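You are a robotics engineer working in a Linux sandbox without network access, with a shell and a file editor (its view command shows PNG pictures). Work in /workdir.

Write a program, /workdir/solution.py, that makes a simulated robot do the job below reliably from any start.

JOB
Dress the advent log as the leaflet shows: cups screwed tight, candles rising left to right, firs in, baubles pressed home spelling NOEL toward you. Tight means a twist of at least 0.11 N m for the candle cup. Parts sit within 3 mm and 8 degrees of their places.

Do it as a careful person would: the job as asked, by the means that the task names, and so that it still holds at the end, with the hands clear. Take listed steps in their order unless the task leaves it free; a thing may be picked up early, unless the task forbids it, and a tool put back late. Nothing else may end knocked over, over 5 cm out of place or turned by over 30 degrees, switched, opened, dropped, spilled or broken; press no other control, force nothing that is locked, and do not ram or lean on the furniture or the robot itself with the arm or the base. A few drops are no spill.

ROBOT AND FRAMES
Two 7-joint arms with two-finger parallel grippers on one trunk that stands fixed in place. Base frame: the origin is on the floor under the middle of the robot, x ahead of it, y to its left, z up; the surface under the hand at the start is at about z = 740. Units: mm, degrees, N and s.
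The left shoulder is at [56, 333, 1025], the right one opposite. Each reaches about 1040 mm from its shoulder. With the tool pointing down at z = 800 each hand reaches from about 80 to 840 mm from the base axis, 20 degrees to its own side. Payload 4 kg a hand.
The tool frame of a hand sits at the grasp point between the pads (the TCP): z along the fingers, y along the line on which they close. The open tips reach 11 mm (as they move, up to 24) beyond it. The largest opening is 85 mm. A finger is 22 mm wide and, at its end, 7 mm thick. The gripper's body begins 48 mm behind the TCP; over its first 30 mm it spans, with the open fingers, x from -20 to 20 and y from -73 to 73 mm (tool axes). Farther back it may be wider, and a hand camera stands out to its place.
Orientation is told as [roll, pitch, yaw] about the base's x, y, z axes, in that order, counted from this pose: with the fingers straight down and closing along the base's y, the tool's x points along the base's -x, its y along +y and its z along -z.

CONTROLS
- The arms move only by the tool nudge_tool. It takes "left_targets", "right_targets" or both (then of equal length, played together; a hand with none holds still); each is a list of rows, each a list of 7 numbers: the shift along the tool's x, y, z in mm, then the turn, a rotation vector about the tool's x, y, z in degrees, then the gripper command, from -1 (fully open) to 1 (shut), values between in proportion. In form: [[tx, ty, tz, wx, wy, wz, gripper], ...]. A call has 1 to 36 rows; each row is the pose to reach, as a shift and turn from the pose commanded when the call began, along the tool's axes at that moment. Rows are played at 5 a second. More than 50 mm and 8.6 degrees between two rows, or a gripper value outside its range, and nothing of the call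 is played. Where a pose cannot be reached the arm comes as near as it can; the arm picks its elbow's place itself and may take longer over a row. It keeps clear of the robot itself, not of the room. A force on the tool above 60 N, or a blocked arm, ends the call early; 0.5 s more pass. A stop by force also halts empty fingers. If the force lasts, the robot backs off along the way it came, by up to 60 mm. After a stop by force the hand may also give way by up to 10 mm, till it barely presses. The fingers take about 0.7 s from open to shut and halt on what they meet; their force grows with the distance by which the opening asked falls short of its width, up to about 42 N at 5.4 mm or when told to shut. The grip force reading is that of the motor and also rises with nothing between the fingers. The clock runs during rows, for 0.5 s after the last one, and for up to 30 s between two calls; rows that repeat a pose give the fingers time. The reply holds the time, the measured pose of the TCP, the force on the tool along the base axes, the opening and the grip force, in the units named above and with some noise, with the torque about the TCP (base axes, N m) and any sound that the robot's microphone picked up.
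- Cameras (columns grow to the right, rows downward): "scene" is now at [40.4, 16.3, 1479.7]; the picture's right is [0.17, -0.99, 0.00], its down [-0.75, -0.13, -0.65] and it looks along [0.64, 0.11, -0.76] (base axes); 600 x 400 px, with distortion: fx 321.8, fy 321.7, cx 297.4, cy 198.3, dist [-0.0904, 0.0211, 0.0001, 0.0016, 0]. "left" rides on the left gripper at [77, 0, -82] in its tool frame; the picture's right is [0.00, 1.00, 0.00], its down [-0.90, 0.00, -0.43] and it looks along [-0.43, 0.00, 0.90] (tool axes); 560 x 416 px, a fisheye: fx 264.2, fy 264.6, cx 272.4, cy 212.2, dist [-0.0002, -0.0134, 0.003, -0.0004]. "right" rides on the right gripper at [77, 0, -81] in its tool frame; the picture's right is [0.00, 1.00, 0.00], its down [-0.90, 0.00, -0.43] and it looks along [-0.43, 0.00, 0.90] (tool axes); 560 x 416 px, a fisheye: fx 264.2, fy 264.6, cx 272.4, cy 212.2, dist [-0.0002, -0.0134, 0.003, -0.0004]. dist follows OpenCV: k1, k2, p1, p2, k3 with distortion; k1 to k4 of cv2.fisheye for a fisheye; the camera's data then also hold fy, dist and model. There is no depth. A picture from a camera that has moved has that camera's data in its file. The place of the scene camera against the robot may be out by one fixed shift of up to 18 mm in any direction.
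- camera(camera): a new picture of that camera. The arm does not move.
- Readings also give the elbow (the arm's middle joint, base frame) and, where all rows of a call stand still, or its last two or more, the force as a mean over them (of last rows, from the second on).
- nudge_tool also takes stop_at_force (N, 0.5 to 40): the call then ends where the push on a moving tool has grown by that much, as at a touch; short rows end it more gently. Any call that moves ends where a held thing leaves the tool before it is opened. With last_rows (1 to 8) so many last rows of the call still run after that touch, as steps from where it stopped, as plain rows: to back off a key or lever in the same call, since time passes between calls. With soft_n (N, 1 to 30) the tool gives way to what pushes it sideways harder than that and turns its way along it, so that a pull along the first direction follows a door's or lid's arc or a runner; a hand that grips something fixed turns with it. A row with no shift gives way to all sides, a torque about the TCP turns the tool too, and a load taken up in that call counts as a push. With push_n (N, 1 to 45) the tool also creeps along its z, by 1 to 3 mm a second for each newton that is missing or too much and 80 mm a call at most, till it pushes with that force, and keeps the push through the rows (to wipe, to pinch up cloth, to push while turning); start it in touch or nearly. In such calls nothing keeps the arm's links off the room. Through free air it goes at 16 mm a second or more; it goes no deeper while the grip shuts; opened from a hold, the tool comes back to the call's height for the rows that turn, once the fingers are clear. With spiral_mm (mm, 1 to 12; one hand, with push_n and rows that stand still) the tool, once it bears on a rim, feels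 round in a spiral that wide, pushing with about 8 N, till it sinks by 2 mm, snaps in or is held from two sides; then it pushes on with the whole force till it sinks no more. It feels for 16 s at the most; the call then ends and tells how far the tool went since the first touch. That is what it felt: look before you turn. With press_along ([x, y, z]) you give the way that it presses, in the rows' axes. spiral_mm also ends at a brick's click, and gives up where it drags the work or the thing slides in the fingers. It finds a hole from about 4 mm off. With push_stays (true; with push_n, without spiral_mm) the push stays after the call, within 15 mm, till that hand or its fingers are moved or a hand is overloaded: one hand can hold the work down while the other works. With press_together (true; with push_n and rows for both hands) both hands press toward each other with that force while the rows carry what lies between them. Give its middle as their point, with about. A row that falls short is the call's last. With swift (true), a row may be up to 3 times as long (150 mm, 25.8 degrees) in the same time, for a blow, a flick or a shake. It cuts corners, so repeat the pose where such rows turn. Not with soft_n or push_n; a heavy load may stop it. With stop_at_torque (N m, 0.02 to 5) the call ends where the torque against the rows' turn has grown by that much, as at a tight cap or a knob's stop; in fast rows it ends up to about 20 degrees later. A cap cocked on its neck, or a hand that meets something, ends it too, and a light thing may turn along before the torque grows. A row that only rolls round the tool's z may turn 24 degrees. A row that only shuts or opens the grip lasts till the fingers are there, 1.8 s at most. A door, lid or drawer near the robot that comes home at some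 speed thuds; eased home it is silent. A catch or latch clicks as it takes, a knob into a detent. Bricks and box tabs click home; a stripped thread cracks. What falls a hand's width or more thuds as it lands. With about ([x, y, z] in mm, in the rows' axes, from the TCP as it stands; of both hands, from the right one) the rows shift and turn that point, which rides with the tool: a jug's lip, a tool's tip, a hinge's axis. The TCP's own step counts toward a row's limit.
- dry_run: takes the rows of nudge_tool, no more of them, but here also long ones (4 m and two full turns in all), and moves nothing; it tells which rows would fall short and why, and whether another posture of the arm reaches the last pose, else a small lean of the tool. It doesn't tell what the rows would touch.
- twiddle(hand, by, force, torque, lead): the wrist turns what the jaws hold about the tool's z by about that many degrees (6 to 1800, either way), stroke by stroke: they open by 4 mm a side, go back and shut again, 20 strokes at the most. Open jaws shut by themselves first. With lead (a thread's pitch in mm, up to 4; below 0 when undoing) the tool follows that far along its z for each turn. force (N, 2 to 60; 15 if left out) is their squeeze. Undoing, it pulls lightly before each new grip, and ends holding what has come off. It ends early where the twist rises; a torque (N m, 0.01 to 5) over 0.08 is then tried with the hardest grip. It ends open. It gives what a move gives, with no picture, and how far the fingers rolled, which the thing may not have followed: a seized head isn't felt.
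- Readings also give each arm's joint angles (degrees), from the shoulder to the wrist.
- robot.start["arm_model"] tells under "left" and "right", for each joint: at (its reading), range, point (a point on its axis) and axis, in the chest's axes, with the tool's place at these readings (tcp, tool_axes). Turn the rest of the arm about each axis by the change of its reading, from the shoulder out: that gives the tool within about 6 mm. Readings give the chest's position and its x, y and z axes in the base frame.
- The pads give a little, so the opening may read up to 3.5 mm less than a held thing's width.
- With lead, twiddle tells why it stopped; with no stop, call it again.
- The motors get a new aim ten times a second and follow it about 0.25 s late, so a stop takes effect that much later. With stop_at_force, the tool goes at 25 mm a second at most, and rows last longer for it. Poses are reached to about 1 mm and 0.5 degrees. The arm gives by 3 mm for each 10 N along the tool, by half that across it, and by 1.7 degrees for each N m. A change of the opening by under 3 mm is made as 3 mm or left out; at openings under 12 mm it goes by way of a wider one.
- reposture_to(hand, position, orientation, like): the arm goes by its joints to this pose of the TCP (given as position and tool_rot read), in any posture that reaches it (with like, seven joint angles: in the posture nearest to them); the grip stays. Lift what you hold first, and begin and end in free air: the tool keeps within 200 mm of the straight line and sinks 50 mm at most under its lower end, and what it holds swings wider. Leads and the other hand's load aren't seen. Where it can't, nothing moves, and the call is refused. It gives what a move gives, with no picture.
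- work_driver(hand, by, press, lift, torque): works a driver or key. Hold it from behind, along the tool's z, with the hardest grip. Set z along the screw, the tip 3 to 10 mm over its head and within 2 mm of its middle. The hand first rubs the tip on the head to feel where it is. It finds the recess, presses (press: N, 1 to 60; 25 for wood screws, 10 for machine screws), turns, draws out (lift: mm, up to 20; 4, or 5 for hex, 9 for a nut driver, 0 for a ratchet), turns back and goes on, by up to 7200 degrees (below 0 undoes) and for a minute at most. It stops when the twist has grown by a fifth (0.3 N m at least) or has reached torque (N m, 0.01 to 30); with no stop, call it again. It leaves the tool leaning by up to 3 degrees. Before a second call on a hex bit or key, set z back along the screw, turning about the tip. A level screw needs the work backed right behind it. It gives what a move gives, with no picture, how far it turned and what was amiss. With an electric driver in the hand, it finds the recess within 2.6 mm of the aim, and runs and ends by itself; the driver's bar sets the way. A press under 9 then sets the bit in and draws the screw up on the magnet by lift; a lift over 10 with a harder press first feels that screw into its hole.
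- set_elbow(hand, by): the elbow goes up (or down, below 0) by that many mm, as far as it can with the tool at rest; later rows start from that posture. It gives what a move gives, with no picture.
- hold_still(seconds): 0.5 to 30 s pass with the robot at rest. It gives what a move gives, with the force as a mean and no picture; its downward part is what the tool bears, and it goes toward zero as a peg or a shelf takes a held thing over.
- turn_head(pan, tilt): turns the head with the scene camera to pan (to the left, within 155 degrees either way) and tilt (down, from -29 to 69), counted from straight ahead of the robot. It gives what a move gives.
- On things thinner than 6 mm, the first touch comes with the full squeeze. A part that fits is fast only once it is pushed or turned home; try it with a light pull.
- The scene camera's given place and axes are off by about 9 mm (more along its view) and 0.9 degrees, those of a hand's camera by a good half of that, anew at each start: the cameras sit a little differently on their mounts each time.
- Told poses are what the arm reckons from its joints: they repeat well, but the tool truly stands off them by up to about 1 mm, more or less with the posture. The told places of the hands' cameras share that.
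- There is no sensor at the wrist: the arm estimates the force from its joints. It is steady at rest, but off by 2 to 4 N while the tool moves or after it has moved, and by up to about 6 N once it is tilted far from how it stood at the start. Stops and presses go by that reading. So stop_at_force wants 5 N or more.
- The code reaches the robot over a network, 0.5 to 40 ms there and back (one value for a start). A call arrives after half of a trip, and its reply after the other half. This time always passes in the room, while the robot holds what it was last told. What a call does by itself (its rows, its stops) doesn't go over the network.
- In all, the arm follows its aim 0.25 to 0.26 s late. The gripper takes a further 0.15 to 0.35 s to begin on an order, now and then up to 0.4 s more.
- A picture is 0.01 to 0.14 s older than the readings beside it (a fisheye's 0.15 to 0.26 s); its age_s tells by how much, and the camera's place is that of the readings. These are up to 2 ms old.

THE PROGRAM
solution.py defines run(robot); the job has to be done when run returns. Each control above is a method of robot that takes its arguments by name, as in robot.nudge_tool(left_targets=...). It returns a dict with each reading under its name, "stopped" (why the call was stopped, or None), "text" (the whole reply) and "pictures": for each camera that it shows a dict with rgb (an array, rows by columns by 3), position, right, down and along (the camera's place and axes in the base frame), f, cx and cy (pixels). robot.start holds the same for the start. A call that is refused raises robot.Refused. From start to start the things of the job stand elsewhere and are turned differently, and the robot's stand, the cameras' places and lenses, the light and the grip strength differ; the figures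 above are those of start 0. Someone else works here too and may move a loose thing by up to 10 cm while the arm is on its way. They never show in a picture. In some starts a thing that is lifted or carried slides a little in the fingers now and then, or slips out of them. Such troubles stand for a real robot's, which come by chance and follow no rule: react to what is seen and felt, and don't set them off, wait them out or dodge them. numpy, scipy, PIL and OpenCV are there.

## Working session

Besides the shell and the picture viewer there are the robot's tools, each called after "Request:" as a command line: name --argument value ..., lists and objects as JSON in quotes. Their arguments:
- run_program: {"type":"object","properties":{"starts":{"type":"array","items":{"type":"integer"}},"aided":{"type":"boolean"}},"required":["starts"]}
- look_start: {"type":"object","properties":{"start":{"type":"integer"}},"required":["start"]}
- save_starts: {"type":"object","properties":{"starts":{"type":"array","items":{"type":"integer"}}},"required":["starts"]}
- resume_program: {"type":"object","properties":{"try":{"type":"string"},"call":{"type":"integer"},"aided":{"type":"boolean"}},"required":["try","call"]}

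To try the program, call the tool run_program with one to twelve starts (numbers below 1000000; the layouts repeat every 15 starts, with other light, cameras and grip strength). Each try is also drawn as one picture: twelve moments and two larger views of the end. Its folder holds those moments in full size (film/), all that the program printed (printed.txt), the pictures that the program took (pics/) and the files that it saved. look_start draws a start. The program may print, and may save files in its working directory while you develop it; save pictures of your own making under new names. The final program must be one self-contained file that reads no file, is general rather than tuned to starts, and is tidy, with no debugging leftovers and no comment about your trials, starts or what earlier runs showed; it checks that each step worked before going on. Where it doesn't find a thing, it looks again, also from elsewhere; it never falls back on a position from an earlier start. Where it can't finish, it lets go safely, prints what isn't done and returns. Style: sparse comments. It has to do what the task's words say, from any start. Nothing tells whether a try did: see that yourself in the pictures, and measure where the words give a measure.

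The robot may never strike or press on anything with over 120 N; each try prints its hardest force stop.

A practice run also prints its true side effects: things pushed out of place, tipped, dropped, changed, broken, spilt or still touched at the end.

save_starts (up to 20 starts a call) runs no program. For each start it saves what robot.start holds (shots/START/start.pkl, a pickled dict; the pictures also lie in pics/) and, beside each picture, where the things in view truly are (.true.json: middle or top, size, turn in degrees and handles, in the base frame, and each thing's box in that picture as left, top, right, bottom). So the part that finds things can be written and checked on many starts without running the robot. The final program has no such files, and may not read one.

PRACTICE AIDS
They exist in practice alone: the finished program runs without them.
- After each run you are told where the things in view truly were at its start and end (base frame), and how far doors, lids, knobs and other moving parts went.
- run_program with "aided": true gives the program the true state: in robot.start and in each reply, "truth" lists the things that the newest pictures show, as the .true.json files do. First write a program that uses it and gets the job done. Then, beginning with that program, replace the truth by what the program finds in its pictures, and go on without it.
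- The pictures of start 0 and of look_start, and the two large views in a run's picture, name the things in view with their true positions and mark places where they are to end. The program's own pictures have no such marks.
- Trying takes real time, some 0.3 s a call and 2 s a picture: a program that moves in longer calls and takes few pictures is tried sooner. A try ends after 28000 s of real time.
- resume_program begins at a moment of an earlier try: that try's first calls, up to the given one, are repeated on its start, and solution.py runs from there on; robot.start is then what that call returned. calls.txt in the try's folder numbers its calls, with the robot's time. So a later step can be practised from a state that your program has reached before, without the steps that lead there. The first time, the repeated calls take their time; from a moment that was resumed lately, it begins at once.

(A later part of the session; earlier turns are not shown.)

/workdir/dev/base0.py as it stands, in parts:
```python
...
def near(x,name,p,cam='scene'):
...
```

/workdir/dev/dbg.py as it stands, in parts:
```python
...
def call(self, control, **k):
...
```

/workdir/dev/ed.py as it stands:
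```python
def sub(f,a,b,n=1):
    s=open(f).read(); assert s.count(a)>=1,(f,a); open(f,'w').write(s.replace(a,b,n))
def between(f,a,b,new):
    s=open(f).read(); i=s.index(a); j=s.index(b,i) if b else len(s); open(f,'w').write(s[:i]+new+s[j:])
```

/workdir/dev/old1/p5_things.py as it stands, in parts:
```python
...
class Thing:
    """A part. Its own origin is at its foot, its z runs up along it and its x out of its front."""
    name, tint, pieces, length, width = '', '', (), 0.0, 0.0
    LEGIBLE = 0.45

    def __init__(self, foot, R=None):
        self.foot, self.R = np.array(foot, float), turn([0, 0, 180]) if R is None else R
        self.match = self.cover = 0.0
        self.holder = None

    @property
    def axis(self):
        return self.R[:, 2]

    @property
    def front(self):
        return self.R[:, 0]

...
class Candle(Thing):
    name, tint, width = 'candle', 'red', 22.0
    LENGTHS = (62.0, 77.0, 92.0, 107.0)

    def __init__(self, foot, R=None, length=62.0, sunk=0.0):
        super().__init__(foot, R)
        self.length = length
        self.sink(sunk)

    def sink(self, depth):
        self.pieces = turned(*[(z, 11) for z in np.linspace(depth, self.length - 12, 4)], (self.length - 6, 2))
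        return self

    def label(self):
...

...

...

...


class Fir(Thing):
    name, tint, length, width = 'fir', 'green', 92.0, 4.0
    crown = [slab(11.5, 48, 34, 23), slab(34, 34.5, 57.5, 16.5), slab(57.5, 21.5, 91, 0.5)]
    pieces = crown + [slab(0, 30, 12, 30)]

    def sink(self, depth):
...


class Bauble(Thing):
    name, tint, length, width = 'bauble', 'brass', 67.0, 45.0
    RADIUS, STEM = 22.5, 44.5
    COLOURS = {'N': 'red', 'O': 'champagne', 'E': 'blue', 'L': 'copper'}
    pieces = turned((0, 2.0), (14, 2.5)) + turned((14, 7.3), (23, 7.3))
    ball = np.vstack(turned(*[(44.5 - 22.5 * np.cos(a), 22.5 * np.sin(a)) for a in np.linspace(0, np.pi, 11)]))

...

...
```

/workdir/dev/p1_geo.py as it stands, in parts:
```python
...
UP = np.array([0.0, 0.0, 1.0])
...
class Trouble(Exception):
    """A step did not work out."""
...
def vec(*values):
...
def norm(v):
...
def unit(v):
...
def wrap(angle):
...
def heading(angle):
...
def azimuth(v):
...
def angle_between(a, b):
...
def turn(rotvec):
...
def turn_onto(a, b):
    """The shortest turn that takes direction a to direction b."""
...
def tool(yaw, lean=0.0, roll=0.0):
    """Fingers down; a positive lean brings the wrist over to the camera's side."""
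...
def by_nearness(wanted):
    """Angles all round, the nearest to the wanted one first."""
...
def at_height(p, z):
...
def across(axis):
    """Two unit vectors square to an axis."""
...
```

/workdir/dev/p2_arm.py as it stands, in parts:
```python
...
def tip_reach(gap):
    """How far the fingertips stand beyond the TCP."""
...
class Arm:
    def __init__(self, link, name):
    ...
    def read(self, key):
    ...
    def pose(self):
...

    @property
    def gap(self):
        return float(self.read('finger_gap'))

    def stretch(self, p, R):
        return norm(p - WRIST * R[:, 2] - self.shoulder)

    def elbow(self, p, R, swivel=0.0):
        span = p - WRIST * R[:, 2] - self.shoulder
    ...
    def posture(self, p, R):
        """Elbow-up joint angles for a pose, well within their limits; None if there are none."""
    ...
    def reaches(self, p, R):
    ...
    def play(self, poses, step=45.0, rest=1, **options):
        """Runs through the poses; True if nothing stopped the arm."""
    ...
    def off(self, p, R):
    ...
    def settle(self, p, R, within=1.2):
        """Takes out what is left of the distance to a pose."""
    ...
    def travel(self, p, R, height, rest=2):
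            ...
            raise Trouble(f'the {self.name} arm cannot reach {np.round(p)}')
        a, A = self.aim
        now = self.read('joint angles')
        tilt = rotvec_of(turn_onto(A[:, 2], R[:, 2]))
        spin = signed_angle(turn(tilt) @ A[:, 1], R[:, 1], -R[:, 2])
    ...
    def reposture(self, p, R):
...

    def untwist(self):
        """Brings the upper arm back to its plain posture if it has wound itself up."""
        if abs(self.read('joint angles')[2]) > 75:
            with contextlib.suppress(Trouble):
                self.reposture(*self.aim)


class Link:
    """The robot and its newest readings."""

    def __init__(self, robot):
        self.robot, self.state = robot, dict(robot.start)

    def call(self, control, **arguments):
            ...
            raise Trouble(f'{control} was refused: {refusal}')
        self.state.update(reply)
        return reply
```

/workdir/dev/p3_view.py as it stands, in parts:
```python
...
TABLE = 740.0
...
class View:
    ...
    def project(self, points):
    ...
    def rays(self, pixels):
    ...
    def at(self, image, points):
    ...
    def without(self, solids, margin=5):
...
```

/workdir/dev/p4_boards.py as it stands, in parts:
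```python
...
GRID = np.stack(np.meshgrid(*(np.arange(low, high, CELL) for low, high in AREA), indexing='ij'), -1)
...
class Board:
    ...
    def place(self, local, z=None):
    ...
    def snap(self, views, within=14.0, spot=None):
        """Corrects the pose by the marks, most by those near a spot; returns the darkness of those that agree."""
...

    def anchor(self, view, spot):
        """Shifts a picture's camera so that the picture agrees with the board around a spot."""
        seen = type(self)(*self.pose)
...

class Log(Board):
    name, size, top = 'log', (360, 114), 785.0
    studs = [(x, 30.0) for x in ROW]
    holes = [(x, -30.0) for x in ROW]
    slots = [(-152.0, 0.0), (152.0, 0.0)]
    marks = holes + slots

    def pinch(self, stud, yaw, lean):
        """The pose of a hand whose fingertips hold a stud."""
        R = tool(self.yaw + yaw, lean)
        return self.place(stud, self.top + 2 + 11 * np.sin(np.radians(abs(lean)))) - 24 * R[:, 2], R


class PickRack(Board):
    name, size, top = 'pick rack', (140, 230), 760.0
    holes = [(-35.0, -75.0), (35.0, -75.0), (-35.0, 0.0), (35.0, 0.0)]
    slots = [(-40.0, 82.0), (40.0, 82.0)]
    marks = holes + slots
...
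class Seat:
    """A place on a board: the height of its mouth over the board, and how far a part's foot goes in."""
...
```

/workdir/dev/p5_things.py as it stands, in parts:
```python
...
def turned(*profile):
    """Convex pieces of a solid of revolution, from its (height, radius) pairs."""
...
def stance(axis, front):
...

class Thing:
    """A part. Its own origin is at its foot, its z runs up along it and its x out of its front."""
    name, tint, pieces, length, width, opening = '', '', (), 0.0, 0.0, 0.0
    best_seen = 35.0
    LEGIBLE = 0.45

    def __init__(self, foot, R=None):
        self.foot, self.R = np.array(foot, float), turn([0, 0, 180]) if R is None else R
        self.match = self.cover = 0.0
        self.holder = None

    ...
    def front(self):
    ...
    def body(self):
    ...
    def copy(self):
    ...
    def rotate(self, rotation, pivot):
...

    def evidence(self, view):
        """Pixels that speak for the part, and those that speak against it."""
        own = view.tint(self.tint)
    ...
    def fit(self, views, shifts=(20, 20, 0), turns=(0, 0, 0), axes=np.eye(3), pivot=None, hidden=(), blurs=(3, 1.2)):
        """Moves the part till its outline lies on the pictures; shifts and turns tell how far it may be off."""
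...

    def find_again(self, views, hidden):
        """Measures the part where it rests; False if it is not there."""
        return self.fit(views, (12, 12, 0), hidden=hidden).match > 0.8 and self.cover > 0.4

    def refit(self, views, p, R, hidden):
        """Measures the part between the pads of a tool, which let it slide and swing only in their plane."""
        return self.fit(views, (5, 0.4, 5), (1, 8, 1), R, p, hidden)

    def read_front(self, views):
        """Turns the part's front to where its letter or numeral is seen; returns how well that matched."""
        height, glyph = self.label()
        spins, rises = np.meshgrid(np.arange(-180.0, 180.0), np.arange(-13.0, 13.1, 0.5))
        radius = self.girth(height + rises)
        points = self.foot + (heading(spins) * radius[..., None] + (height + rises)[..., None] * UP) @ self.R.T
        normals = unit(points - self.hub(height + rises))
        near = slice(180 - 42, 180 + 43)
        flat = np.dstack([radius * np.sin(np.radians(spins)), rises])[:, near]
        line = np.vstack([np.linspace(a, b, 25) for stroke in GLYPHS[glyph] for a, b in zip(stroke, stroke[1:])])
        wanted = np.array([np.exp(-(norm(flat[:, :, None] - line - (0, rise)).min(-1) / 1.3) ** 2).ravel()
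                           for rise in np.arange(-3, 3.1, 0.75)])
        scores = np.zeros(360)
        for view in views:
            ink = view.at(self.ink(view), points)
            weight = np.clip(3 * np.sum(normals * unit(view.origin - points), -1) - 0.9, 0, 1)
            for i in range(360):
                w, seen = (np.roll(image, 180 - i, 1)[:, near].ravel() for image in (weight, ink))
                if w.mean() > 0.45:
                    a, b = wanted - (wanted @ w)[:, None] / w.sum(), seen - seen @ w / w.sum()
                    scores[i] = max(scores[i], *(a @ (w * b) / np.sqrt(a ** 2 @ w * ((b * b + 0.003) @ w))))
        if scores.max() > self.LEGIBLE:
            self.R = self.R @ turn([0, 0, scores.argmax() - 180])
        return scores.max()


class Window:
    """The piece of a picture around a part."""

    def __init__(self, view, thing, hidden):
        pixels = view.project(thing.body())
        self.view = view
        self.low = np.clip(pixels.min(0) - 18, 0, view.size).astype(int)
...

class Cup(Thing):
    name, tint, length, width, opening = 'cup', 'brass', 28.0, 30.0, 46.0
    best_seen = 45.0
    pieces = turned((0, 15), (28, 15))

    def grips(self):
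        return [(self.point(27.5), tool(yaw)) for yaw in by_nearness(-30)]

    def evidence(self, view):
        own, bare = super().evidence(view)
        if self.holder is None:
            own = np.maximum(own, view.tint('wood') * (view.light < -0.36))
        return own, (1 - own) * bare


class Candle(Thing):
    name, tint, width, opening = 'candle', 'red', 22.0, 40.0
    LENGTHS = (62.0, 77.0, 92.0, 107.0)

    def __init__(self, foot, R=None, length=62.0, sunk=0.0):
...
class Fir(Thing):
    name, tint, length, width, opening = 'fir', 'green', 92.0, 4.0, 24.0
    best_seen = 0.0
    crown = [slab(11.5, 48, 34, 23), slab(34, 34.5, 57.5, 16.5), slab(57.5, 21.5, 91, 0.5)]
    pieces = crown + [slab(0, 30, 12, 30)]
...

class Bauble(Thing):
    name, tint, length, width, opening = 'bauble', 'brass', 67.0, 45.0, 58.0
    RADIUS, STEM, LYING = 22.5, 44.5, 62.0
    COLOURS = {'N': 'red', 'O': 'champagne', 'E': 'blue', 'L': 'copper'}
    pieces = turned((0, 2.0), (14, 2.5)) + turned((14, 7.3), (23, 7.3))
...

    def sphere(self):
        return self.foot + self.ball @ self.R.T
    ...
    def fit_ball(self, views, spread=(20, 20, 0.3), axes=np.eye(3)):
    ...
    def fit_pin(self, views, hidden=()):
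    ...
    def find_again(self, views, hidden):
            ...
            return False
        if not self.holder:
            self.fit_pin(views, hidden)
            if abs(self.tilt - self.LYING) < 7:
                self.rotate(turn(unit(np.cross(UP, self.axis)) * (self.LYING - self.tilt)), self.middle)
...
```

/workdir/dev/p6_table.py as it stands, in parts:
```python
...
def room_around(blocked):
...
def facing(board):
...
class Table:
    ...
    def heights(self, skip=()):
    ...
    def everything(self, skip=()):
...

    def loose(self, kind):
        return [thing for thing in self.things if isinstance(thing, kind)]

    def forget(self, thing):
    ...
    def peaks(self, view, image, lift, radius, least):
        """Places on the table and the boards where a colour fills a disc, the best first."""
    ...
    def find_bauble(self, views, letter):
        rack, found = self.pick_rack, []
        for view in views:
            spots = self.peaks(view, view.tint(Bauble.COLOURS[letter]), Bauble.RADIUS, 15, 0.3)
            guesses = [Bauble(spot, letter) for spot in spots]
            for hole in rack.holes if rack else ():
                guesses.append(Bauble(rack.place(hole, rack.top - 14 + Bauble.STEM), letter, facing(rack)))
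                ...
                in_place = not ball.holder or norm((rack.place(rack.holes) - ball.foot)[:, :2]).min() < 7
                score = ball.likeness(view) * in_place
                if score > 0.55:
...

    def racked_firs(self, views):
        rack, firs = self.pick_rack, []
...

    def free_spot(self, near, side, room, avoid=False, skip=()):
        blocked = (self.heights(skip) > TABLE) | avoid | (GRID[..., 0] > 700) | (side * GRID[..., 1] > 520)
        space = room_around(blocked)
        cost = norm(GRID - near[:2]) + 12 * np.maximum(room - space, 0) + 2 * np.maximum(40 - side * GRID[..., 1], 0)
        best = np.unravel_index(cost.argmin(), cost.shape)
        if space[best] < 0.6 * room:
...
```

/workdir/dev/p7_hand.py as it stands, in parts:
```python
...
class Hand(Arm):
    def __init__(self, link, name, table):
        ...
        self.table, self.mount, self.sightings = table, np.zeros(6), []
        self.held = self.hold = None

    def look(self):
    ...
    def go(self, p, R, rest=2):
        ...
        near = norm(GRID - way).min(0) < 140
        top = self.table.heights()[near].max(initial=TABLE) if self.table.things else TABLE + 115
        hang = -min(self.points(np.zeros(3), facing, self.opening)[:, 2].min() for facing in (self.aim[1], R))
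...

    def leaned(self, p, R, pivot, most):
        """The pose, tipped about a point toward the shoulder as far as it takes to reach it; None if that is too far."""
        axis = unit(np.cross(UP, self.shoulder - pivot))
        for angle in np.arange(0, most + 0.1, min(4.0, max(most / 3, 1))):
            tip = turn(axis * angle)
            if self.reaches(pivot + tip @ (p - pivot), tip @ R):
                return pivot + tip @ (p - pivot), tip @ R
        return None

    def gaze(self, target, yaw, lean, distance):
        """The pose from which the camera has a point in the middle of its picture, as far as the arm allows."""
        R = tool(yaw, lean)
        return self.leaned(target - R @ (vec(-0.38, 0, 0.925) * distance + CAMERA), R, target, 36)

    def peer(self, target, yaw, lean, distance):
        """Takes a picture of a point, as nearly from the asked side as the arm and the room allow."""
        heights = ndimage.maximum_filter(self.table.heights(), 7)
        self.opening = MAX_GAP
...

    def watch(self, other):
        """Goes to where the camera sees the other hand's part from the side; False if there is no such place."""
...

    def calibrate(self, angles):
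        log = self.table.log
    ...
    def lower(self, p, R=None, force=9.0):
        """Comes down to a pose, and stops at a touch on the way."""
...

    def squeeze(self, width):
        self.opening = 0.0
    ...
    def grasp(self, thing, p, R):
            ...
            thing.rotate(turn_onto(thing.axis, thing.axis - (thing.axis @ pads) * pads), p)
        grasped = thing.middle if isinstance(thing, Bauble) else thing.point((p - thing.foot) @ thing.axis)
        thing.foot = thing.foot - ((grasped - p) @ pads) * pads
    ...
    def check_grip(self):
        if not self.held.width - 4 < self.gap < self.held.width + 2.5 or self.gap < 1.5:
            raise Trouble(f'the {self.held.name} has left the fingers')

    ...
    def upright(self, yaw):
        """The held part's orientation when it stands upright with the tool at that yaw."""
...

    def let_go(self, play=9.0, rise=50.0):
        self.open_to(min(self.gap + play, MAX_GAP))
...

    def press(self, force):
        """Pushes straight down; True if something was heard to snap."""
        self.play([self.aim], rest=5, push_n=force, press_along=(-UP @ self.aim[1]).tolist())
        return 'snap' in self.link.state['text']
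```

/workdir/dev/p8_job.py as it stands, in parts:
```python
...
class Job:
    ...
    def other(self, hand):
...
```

```bash
cd /workdir/dev; mkdir -p old2; cp p[0-9]_*.py dbg.py old2/; cat > /tmp/e.py <<'EOF'
from ed import *
# ---- arm
f='p2_arm.py'
sub(f,'''        a, A = self.aim
        now = self.read('joint angles')
''','''        if self.read('elbow')[2] < self.elbow(*self.aim)[2] - 20:
            self.link.call('set_elbow', hand=self.name, by=100)
            self.aim = self.pose()
        a, A = self.aim
        now = self.read('joint angles')
''')
between(f,'    def untwist(self):','class Link:','''    def untwist(self):
        """Brings the arm back to its plain posture if the elbow has wandered round."""
        plain = self.posture(*self.aim)
        if plain is not None and abs(wrap(self.read('joint angles') - plain))[[0, 2]].max() > 15:
            with contextlib.suppress(Trouble):
                self.reposture(*self.aim)


''')
sub(f,'''        self.robot, self.state = robot, dict(robot.start)
''','''        self.robot, self.state, self.snaps = robot, dict(robot.start), 0
''')
sub(f,'''        self.state.update(reply)
''','''        self.state.update(reply)
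        self.snaps += 'snap' in reply['text']
''')
# ---- boards
f='p4_boards.py'
between(f,'''
    def anchor(self''','''

class Log''','')
sub(f,'''    marks = holes + slots


class CandleRack''','''    marks = holes + slots

    def orient(self, views):
        self.snap(views, 20.0)
        return self


class CandleRack''')
sub(f,'''        return self.place(stud, self.top + 2 + 11 * np.sin(np.radians(abs(lean)))) - 24 * R[:, 2], R
''','''        return self.place(stud, self.top + 2 + 11 * np.sin(np.radians(abs(lean)))) - 24 * R[:, 2], R

    def seat(self, name, index):
        spots, mouth, depth = {'cup': (self.studs, 11, 8), 'candle': (self.studs, 28, 14),
                               'fir': (self.slots, 0, 12), 'bauble': (self.holes, 0, 14)}[name]
        return Seat(self, spots[index], mouth, depth)
''')
# ---- things
f='p5_things.py'
between(f,"    '3': [[","}\n\n\nclass Thing",'''    '3': [[(-4.1, 6.5), (-0.6, 8.8), (3.1, 6.5), (2.4, 2.5), (-0.6, 1), (3.7, -1.5), (4.2, -5.5), (0.4, -9),
           (-4.6, -7.5)]],
    '4': [[(2.4, -9.5), (2.4, 8.5), (-5.6, -4), (6.4, -4)]],
''')
between(f,"    name, tint, pieces, length, width, opening = ''","    def __init__(self, foot, R=None):",'''    name, tint, pieces, length, width = '', '', (), 0.0, 0.0
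    SPARE = 17.0  # how much wider than the part the fingers open
    GIVE = 6.0  # how far a grip may be tipped to bring it within reach
    RESTS = (0, 90)  # the tilts at which it rests on the table
    BALANCE = 0.47
    LEGIBLE = 0.45

''')
sub(f,'''    @property
    def middle(self):
        return self.point(self.length / 2)
''','''    @property
    def standing(self):
        return self.tilt < 20

    @property
    def middle(self):
        return self.point(self.length / 2)
''')
sub(f,'''    def evidence(self, view):
        """Pixels that''','''    def flip(self):
        self.rotate(turn(180 * self.R[:, 1]), self.point(self.BALANCE * self.length))
        return self

    def resembles(self, other):
        return other.name == self.name and other.length == self.length

    def span(self, p, R):
        """The part's width between the pads of a tool."""
        return self.width

    def aslant(self, height, back):
        """A grip of a tilted part from beyond its top, after which the hand can set it upright."""
        R = tool(azimuth(self.axis), 35 - self.tilt)
        return [(self.point(height) - back * R[:, 2], R)] if self.tilt < 100 else []

    def pinch(self, height, R, reach, least):
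        """A grip of the axis at a height, with fingers that reach so far kept off the ground."""
        point, steep = self.point(height), -R[2, 2]
        lowest = self.body()[:, 2].min() + reach * steep + 11 * abs(R[2, 0])
        return point - max((lowest - point[2]) / steep, least) * R[:, 2], R

    def loose_grips(self):
        """Grips that do for laying the part elsewhere."""
        if self.standing:
            return [(self.point(max(self.length - 15, 27.5)), tool(yaw)) for yaw in by_nearness(-30)]
        if self.tilt > 160:
            return [(self.middle - 17 * R[:, 2], R) for R in (tool(yaw, 35) for yaw in by_nearness(0))]
        return [self.pinch(share * self.length, tool(azimuth(self.axis) + flip, lean), 25.5, 12)
                for lean in (0, 20, -20) for share in (0.47, 0.3, 0.65) for flip in (0, 180)]

    def evidence(self, view):
        """Pixels that''')
between(f,"    def find_again(self, views, hidden):\n        \"\"\"Measures the part where","    def read_front",'''    def find_again(self, views, hidden):
        """Measures the part where it rests; False if it is not there."""
        self.fit(views, (12, 12, 0), (0, 0, 0 if abs(self.axis[2]) > 0.94 else 10), pivot=self.middle, hidden=hidden)
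        return self.match > 0.8 and self.cover > 0.4

    def refit(self, view, R, hidden):
        """Measures how far the part has slid along the fingers of a tool."""
        return self.fit([view], (0, 1, 8), axes=R, hidden=hidden)

    def centre_in(self, views, centre, hidden):
        """The middle of what has the part's colour around a point."""
        images = [view.tint(self.tint) * view.without(hidden, 3) for view in views]
        for _ in range(4):
            rows, targets = [np.diag([0.01, 0.01, 0.05])], [centre * (0.01, 0.01, 0.05)]
            for view, image in zip(views, images):
                radius = (self.length / 2 + 16) * view.focal[0] / norm(centre - view.origin)
                weight = image * (norm(view.pixels - view.project(centre)) < radius)
                if weight.sum() > 30:
                    rows.append(np.array(across(view.rays(ndimage.center_of_mass(weight)[::-1]))))
                    targets.append(rows[-1] @ view.origin)
            centre = np.linalg.lstsq(np.vstack(rows), np.concatenate(targets), rcond=None)[0]
        return centre

    def search(self, views, centre, hidden):
        """Finds how the part lies around a point; False if it is not there."""
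        def refined(guess):
            return guess.fit(views, (10, 10, 10), (15, 15, 15), pivot=guess.middle, hidden=hidden, blurs=(5, 2.5, 1.2))

        def merit(guess):
            return guess.match + 0.3 * guess.cover

        guesses = []
        for tilt, yaw in itertools.product((0, 35, 65, 90, 115), range(0, 360, 20)):
            guess = self.copy()
            guess.R = turn([0, 0, yaw]) @ turn([0, tilt, 0])
            guess.foot = centre - self.BALANCE * self.length * guess.axis
            guesses.append(guess.fit(views, (0, 0, 0), hidden=hidden))
        best = max(map(refined, sorted(guesses, key=merit)[-3:]), key=merit)
        best = max(best, refined(best.copy().flip()), key=merit)
        self.foot, self.R, self.match, self.cover = best.foot, best.R, best.match, best.cover
        return self.match > 0.8 and self.cover > 0.5

    def rest_on(self, floor):
        """Squares the part to a level on which it nearly stands or lies."""
        if abs(self.body()[:, 2].min() - floor) < 4:
            for direction in (self.axis, self.front):
                if abs(direction[2]) > 0.988:
                    self.rotate(turn_onto(direction, UP * direction[2]), self.middle)
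            if abs(self.axis[2]) < 0.1:
                self.rotate(turn_onto(self.axis, at_height(self.axis, 0)), self.middle)
            self.foot = self.foot + (floor - self.body()[:, 2].min()) * UP

''')
between(f,"class Cup(Thing):","    def evidence(self, view):\n        own, bare = super()",'''class Cup(Thing):
    name, tint, length, width = 'cup', 'brass', 28.0, 30.0
    BALANCE = 0.5
    pieces = turned((0, 15), (28, 15))

    def grips(self):
        return self.loose_grips() if self.standing else self.aslant(14, 17)

    def hollow(self, view):
        """Whether a picture shows the inner rim of the mouth at the cup's top."""
        rings = self.point(self.length) + (heading(np.arange(0.0, 360.0, 10.0)) @ self.R.T)[:, None] * vec(9.6, 13)[:, None]
        inside, rim = view.at(view.light, rings).T
        return np.median(abs(rim - inside)) > 0.12

''')
sub(f,"name, tint, width, opening = 'candle', 'red', 22.0, 40.0","name, tint, width = 'candle', 'red', 22.0")
sub(f,'''    def grips(self):
        return [(self.point(self.length - 15), tool(azimuth(self.front) + 180 + aside, lean))
                for lean in (22, 28, 15) for aside in (0, 10, -10, 20, -20)]
''','''    def grips(self):
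        if not self.standing:
            return self.aslant(self.length - 36, 23.5)
        return [(self.point(self.length - 15), tool(azimuth(self.front) + 180 + aside, lean))
                for lean in (22, 28, 15) for aside in (0, 10, -10, 20, -20)]

    def evidence(self, view):
        own, bare = super().evidence(view)
        return own, np.maximum(bare, (1 - own) * view.tint('brass') * (view.light > -1))

    def refit(self, view, R, hidden):
        top = self.foot + turned((self.length - 30, 25), (self.length + 25, 25))[0] @ self.R.T
        return super().refit(view, R, [top, *hidden])
''')
sub(f,'''    name, tint, length, width, opening = 'fir', 'green', 92.0, 4.0, 24.0
    best_seen = 0.0
''','''    name, tint, length, width = 'fir', 'green', 92.0, 4.0
    BALANCE = 0.37
    EDGES = {-1.0: 30.0, 20.0: 48.0, 43.0: 34.5}  # height of a finger on the edge: the width there
''')
between(f,"    def grips(self):\n        return [(self.point(72)","class Bauble",'''    def span(self, p, R):
        if abs(self.front @ R[:, 1]) > 0.7:
            return self.width
        height = (p + 22 * R[:, 2] - self.foot) @ self.axis
        return self.EDGES[min(self.EDGES, key=lambda edge: abs(edge - height))]

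    def by_edges(self, heights, leans):
        down = -self.front * np.sign(self.front[2])
        poses = [stance(down, side * self.axis) @ turn([0, lean, 0]) for lean in leans for side in (-1, 1)]
        return [self.pinch(height, R, tip_reach(self.EDGES[height]) + 0.2, 17)
                for R in poses if R[2, 2] < -0.5 for height in heights]

    def grips(self):
        if not self.standing:
            return self.by_edges([-1.0], [0])
        return [(self.point(72), tool(azimuth(self.front) + side)) for side in (90, -90)]

    def loose_grips(self):
        return self.grips() if self.standing else self.by_edges(self.EDGES, (0, 20, -20, 40, -40))

    def refit(self, view, R, hidden):
        return self


''')
sub(f,'''    name, tint, length, width, opening = 'bauble', 'brass', 67.0, 45.0, 58.0
    RADIUS, STEM, LYING = 22.5, 44.5, 62.0
''','''    name, tint, length, width = 'bauble', 'brass', 67.0, 45.0
    RADIUS, STEM, LYING = 22.5, 44.5, 62.0
    SPARE, GIVE, RESTS = 13.0, 16.0, (LYING,)
''')
between(f,"    def grips(self):\n        poses = [tool(azimuth(self.front) + 180","    def sphere",'''    def resembles(self, other):
        return other.name == self.name and other.letter == self.letter

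    def grips(self):
        if self.standing:
            poses = [tool(azimuth(self.front) + 180 + aside, lean) for lean in (22, 16) for aside in (0, 8, -8, 16, -16)]
        elif abs(self.tilt - self.LYING) < 10:
            poses = [tool(azimuth(self.axis) + aside, lean) for lean in (-30, -36) for aside in (0, 12, -12)]
        else:
            poses = []
        return [(self.middle - 7 * R[:, 2], R) for R in poses]

    def loose_grips(self):
        along = azimuth(self.axis)
        yaws = sorted(by_nearness(0), key=lambda y: abs(wrap(2 * y)) + abs(wrap(y + along + 60)) / 6)
        return [(self.middle + 7 * UP, tool(along + y)) for y in yaws if abs(wrap(2 * y)) <= 100]

''')
sub(f,'''        if not self.holder:
            self.fit_pin(views, hidden)
''','''        if self.holder:
            self.read_front(views[:1])
        else:
            self.fit_pin(views, hidden)
''')
sub(f,'''    def refit(self, views, p, R, hidden):
        return self.fit_ball(views, (5, 0.4, 5), R).fit_pin(views, hidden)
''','''    def refit(self, view, R, hidden):
        return self.fit_ball([view], (0.01, 1, 8), R)
''')
sub(f,'''        self.match = self.cover = 0.0
''','''        self.match = self.cover = self.roundness = 0.0
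''')
# ---- table
f='p6_table.py'
sub(f,'''    def loose(self, kind):
        return [thing for thing in self.things if isinstance(thing, kind)]
''','''    def like(self, model):
        return [thing for thing in self.things if model.resembles(thing)]
''')
sub(f,'''        rack, found = self.pick_rack, []
        for view in views:
''','''        seats = [Seat(board, hole, 0, 14) for board in (self.pick_rack, self.log) if board for hole in board.holes]
        seats = [seat for seat in seats if all(norm(seat.foot - t.foot) > 10 for t in self.fitted.values())]
        found = []
        for view in views:
''')
between(f,"            for hole in rack.holes if rack","                score = ball.likeness",'''            for seat in seats:
                guesses.append(Bauble(seat.foot + Bauble.STEM * UP, letter, facing(seat.board)))
                guesses[-1].holder = seat.board.name
            for ball in guesses:
                ball.fit_ball([view])
                in_place = not ball.holder or min(norm(seat.foot - ball.foot) for seat in seats) < 7
''')
sub(f,'''    def racked_firs(self, views):''','''    def strays(self, views, model):
        """Guesses at a part like the model: where its colour shows and no known thing stands."""
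        if isinstance(model, Bauble):
            return self.find_bauble(views, model.letter)
        guesses = []
        for view in views:
            for spot in self.peaks(view, view.tint(model.tint), 10, 9, 0.45):
                if abs(spot[1]) < 520:
                    guesses.append(model.copy())
                    guesses[-1].foot = spot - 10 * UP
        return guesses

    def racked_firs(self, views):''')
sub(f,'''    def free_spot(self, near, side, room, avoid=False, skip=()):
        blocked = (self.heights(skip) > TABLE) | avoid | (GRID[..., 0] > 700) | (side * GRID[..., 1] > 520)
        space = room_around(blocked)
        cost = norm(GRID - near[:2]) + 12 * np.maximum(room - space, 0) + 2 * np.maximum(40 - side * GRID[..., 1], 0)
''','''    def free_spot(self, near, room, avoid=False):
        space = room_around((self.heights() > TABLE) | avoid | (GRID[..., 0] > 700) | (abs(GRID[..., 1]) > 520))
        inward = np.maximum(40 * abs(np.sign(near[1])) - np.sign(near[1]) * GRID[..., 1], 0)
        cost = norm(GRID - near[:2]) + 12 * np.maximum(room - space, 0) + 2 * inward
''')
# ---- hand
f='p7_hand.py'
sub(f,"        self.held = self.hold = None\n","        self.held, self.hold, self.width = None, None, 0.0\n")
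sub(f,"if self.table.things else TABLE + 115","if self.table.everything() else TABLE + 115")
between(f,"    def leaned(self","    def gaze",'''    def leaned(self, p, R, pivot, most):
        """The pose, tipped about a point toward the shoulder as far as it takes to reach it; None if that's too far."""
        axis = unit(np.cross(UP, self.shoulder - pivot))
        for angle in np.arange(0, most + 0.1, min(4.0, max(most / 3, 1))):
            tip = turn(axis * angle)
            q, S = pivot + tip @ (p - pivot), tip @ R
            if self.reaches(q, S) and self.reaches(q + 30 * UP, S):
                return q, S
        return None

    def within_arm(self, poses, give=0.0):
        """Those of the poses that the arm reaches, followed by those that it reaches if they are tipped a little."""
        straight = [self.leaned(p, R, p, 0) for p, R in poses]
        tipped = [self.leaned(p, R, p + 9 * R[:, 2], give) for (p, R), found in zip(poses, straight) if not found]
        return [pose for pose in straight + tipped if pose]

''')
between(f,"    def watch(self, other):","    def calibrate",'')
between(f,"    def squeeze(self, width):","        grasped = thing.middle",'''    def holds(self):
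        return max(self.width - 4, 1.5) < self.gap < self.width + 2.5

    def squeeze(self, width):
        self.opening, self.width = 0.0, width
        self.play([self.aim], rest=0)
        self.play([self.aim], rest=1)
        if not self.holds():
            raise Trouble(f'the {self.name} fingers closed to {self.gap:.0f} mm instead of {width:.0f} mm')

    def close_on(self, p, R, width):
        self.lower(p, R)
        self.settle(p, R, 0.8)
        if self.off(p, R) > 3:
            raise Trouble(f'the {self.name} hand fell short of {np.round(p)}')
        self.squeeze(width)

    def grasp(self, thing, p, R):
        """Grips a part at a pose just ahead of the hand; the pads draw it to their middle and square it."""
        self.close_on(p, R, thing.span(p, R))
        p, R = self.pose()
        pads = R[:, 1]
        if self.width == Fir.width:
            thing.rotate(turn_onto(thing.front * np.sign(thing.front @ pads), pads), p)
        elif not isinstance(thing, Bauble):
            thing.rotate(turn_onto(thing.axis, thing.axis - (thing.axis @ pads) * pads), p)
''')
sub(f,"        if not self.held.width - 4 < self.gap < self.held.width + 2.5 or self.gap < 1.5:\n","        if not self.holds():\n")
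sub(f,'''    def let_go(self''','''    def resting(self):
        """The held part's orientation when it rests on the table, the tool at yaw 0 and as steep as may be."""
        R = tool(0) @ self.hold[1]
        tilt = angle_between(R[:, 2], UP)
        hinge = unit(np.cross(UP, R[:, 2])) if tilt > 0.01 else vec(0, 1, 0)
        return turn(hinge * (min(self.held.RESTS, key=lambda rest: abs(rest - tilt)) - tilt)) @ R

    def let_go(self''')
between(f,"    def press(self, force):",None,'''    def press(self, force):
        self.play([self.aim], rest=5, push_n=force, press_along=(-UP @ self.aim[1]).tolist())

    def twiddle(self, by, torque):
        """Turns what is between the fingers on a thread; returns how far, and whether the twist rose."""
        reply = self.link.call('twiddle', hand=self.name, by=by, force=20, torque=torque, lead=float(np.sign(by)))
        self.aim, self.opening = self.pose(), self.gap
        return abs(float(reply['fingers rolled'])), 'twist' in reply['text']
''')
EOF
python3 /tmp/e.py; grep -n "rolled" -B1 -A2 /workdir/runs/00[2-9]*/printed.txt | head -20
```

```text
/workdir/runs/007_start0/printed.txt-5-twiddle [622.1, -45.2, 813.7] [0.1, 0.4, 146.7] F [0.3, 0.5, 0.6] Tz -0.15 gap 44.9 0.1
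/workdir/runs/007_start0/printed.txt:6:   >> fingers rolled: 720.0 | strokes: 5
/workdir/runs/007_start0/printed.txt-7-63.9 ([622.0, -45.0, 800.0], 56.0, 0)
/workdir/runs/007_start0/printed.txt-8-twiddle [621.9, -45.4, 813.2] [0.7, 0.5, -147.8] F [1.1, 0.3, -0.2] Tz -0.23 gap 44.9 0.2
/workdir/runs/007_start0/printed.txt:9:   >> fingers rolled: 339.0 | strokes: 5 | stopped: the twist at the wrist rose to the torque asked for
/workdir/runs/007_start0/printed.txt-10-105.5 ([622.0, -45.0, 799.0], 64.0, 0)
/workdir/runs/007_start0/printed.txt-11-twiddle [621.8, -45.2, 813.4] [0.5, 0.7, -151.3] F [-0.4, 0.1, -1.3] Tz -0.21 gap 44.5 0.0
/workdir/runs/007_start0/printed.txt:12:   >> fingers rolled: 2.0 | strokes: 2 | stopped: the twist at the wrist rose to the torque asked for
/workdir/runs/007_start0/printed.txt-13-117.2 ([622.0, -45.0, 799.0], 60.0, 0)
/workdir/runs/007_start0/printed.txt-14-(array([650.,  55.]), -122.0, 0)
--
/workdir/runs/007_start0/printed.txt-21-twiddle [657.0, 9.7, 813.5] [0.1, -0.6, 146.6] F [-0.4, 0.9, 0.6] Tz -0.1 gap 44.5 0.0
/workdir/runs/007_start0/printed.txt:22:   >> fingers rolled: 720.0 | strokes: 5
/workdir/runs/007_start0/printed.txt-23-184.3 ([657.0, 10.0, 800.0], -96.0, 0)
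/workdir/runs/007_start0/printed.txt-24-twiddle [656.8, 9.4, 812.9] [-0.6, -0.6, -147.6] F [-1.1, -0.2, -0.3] Tz -0.12 gap 44.9 0.1
/workdir/runs/007_start0/printed.txt:25:   >> fingers rolled: 345.0 | strokes: 5 | stopped: the twist at the wrist rose to the torque asked for
/workdir/runs/007_start0/printed.txt-26-225.5 ([657.0, 10.0, 799.0], -90.0, 0)
/workdir/runs/007_start0/printed.txt-27-twiddle [656.9, 9.5, 813.1] [-0.5, -0.6, -150.0] F [-1.0, 0.1, -1.5] Tz 0.1 gap 44.5 0.0
/workdir/runs/007_start0/printed.txt:28:   >> fingers rolled: 2.0 | strokes: 2 | stopped: the twist at the wrist rose to the torque asked for
/workdir/runs/007_start0/printed.txt-29-237.5 ([657.0, 10.0, 799.0], -92.0, 0)Traceback (most recent call last):
  File "/tmp/e.py", line 1, in <module>
    from ed import *
ModuleNotFoundError: No module named 'ed'
```

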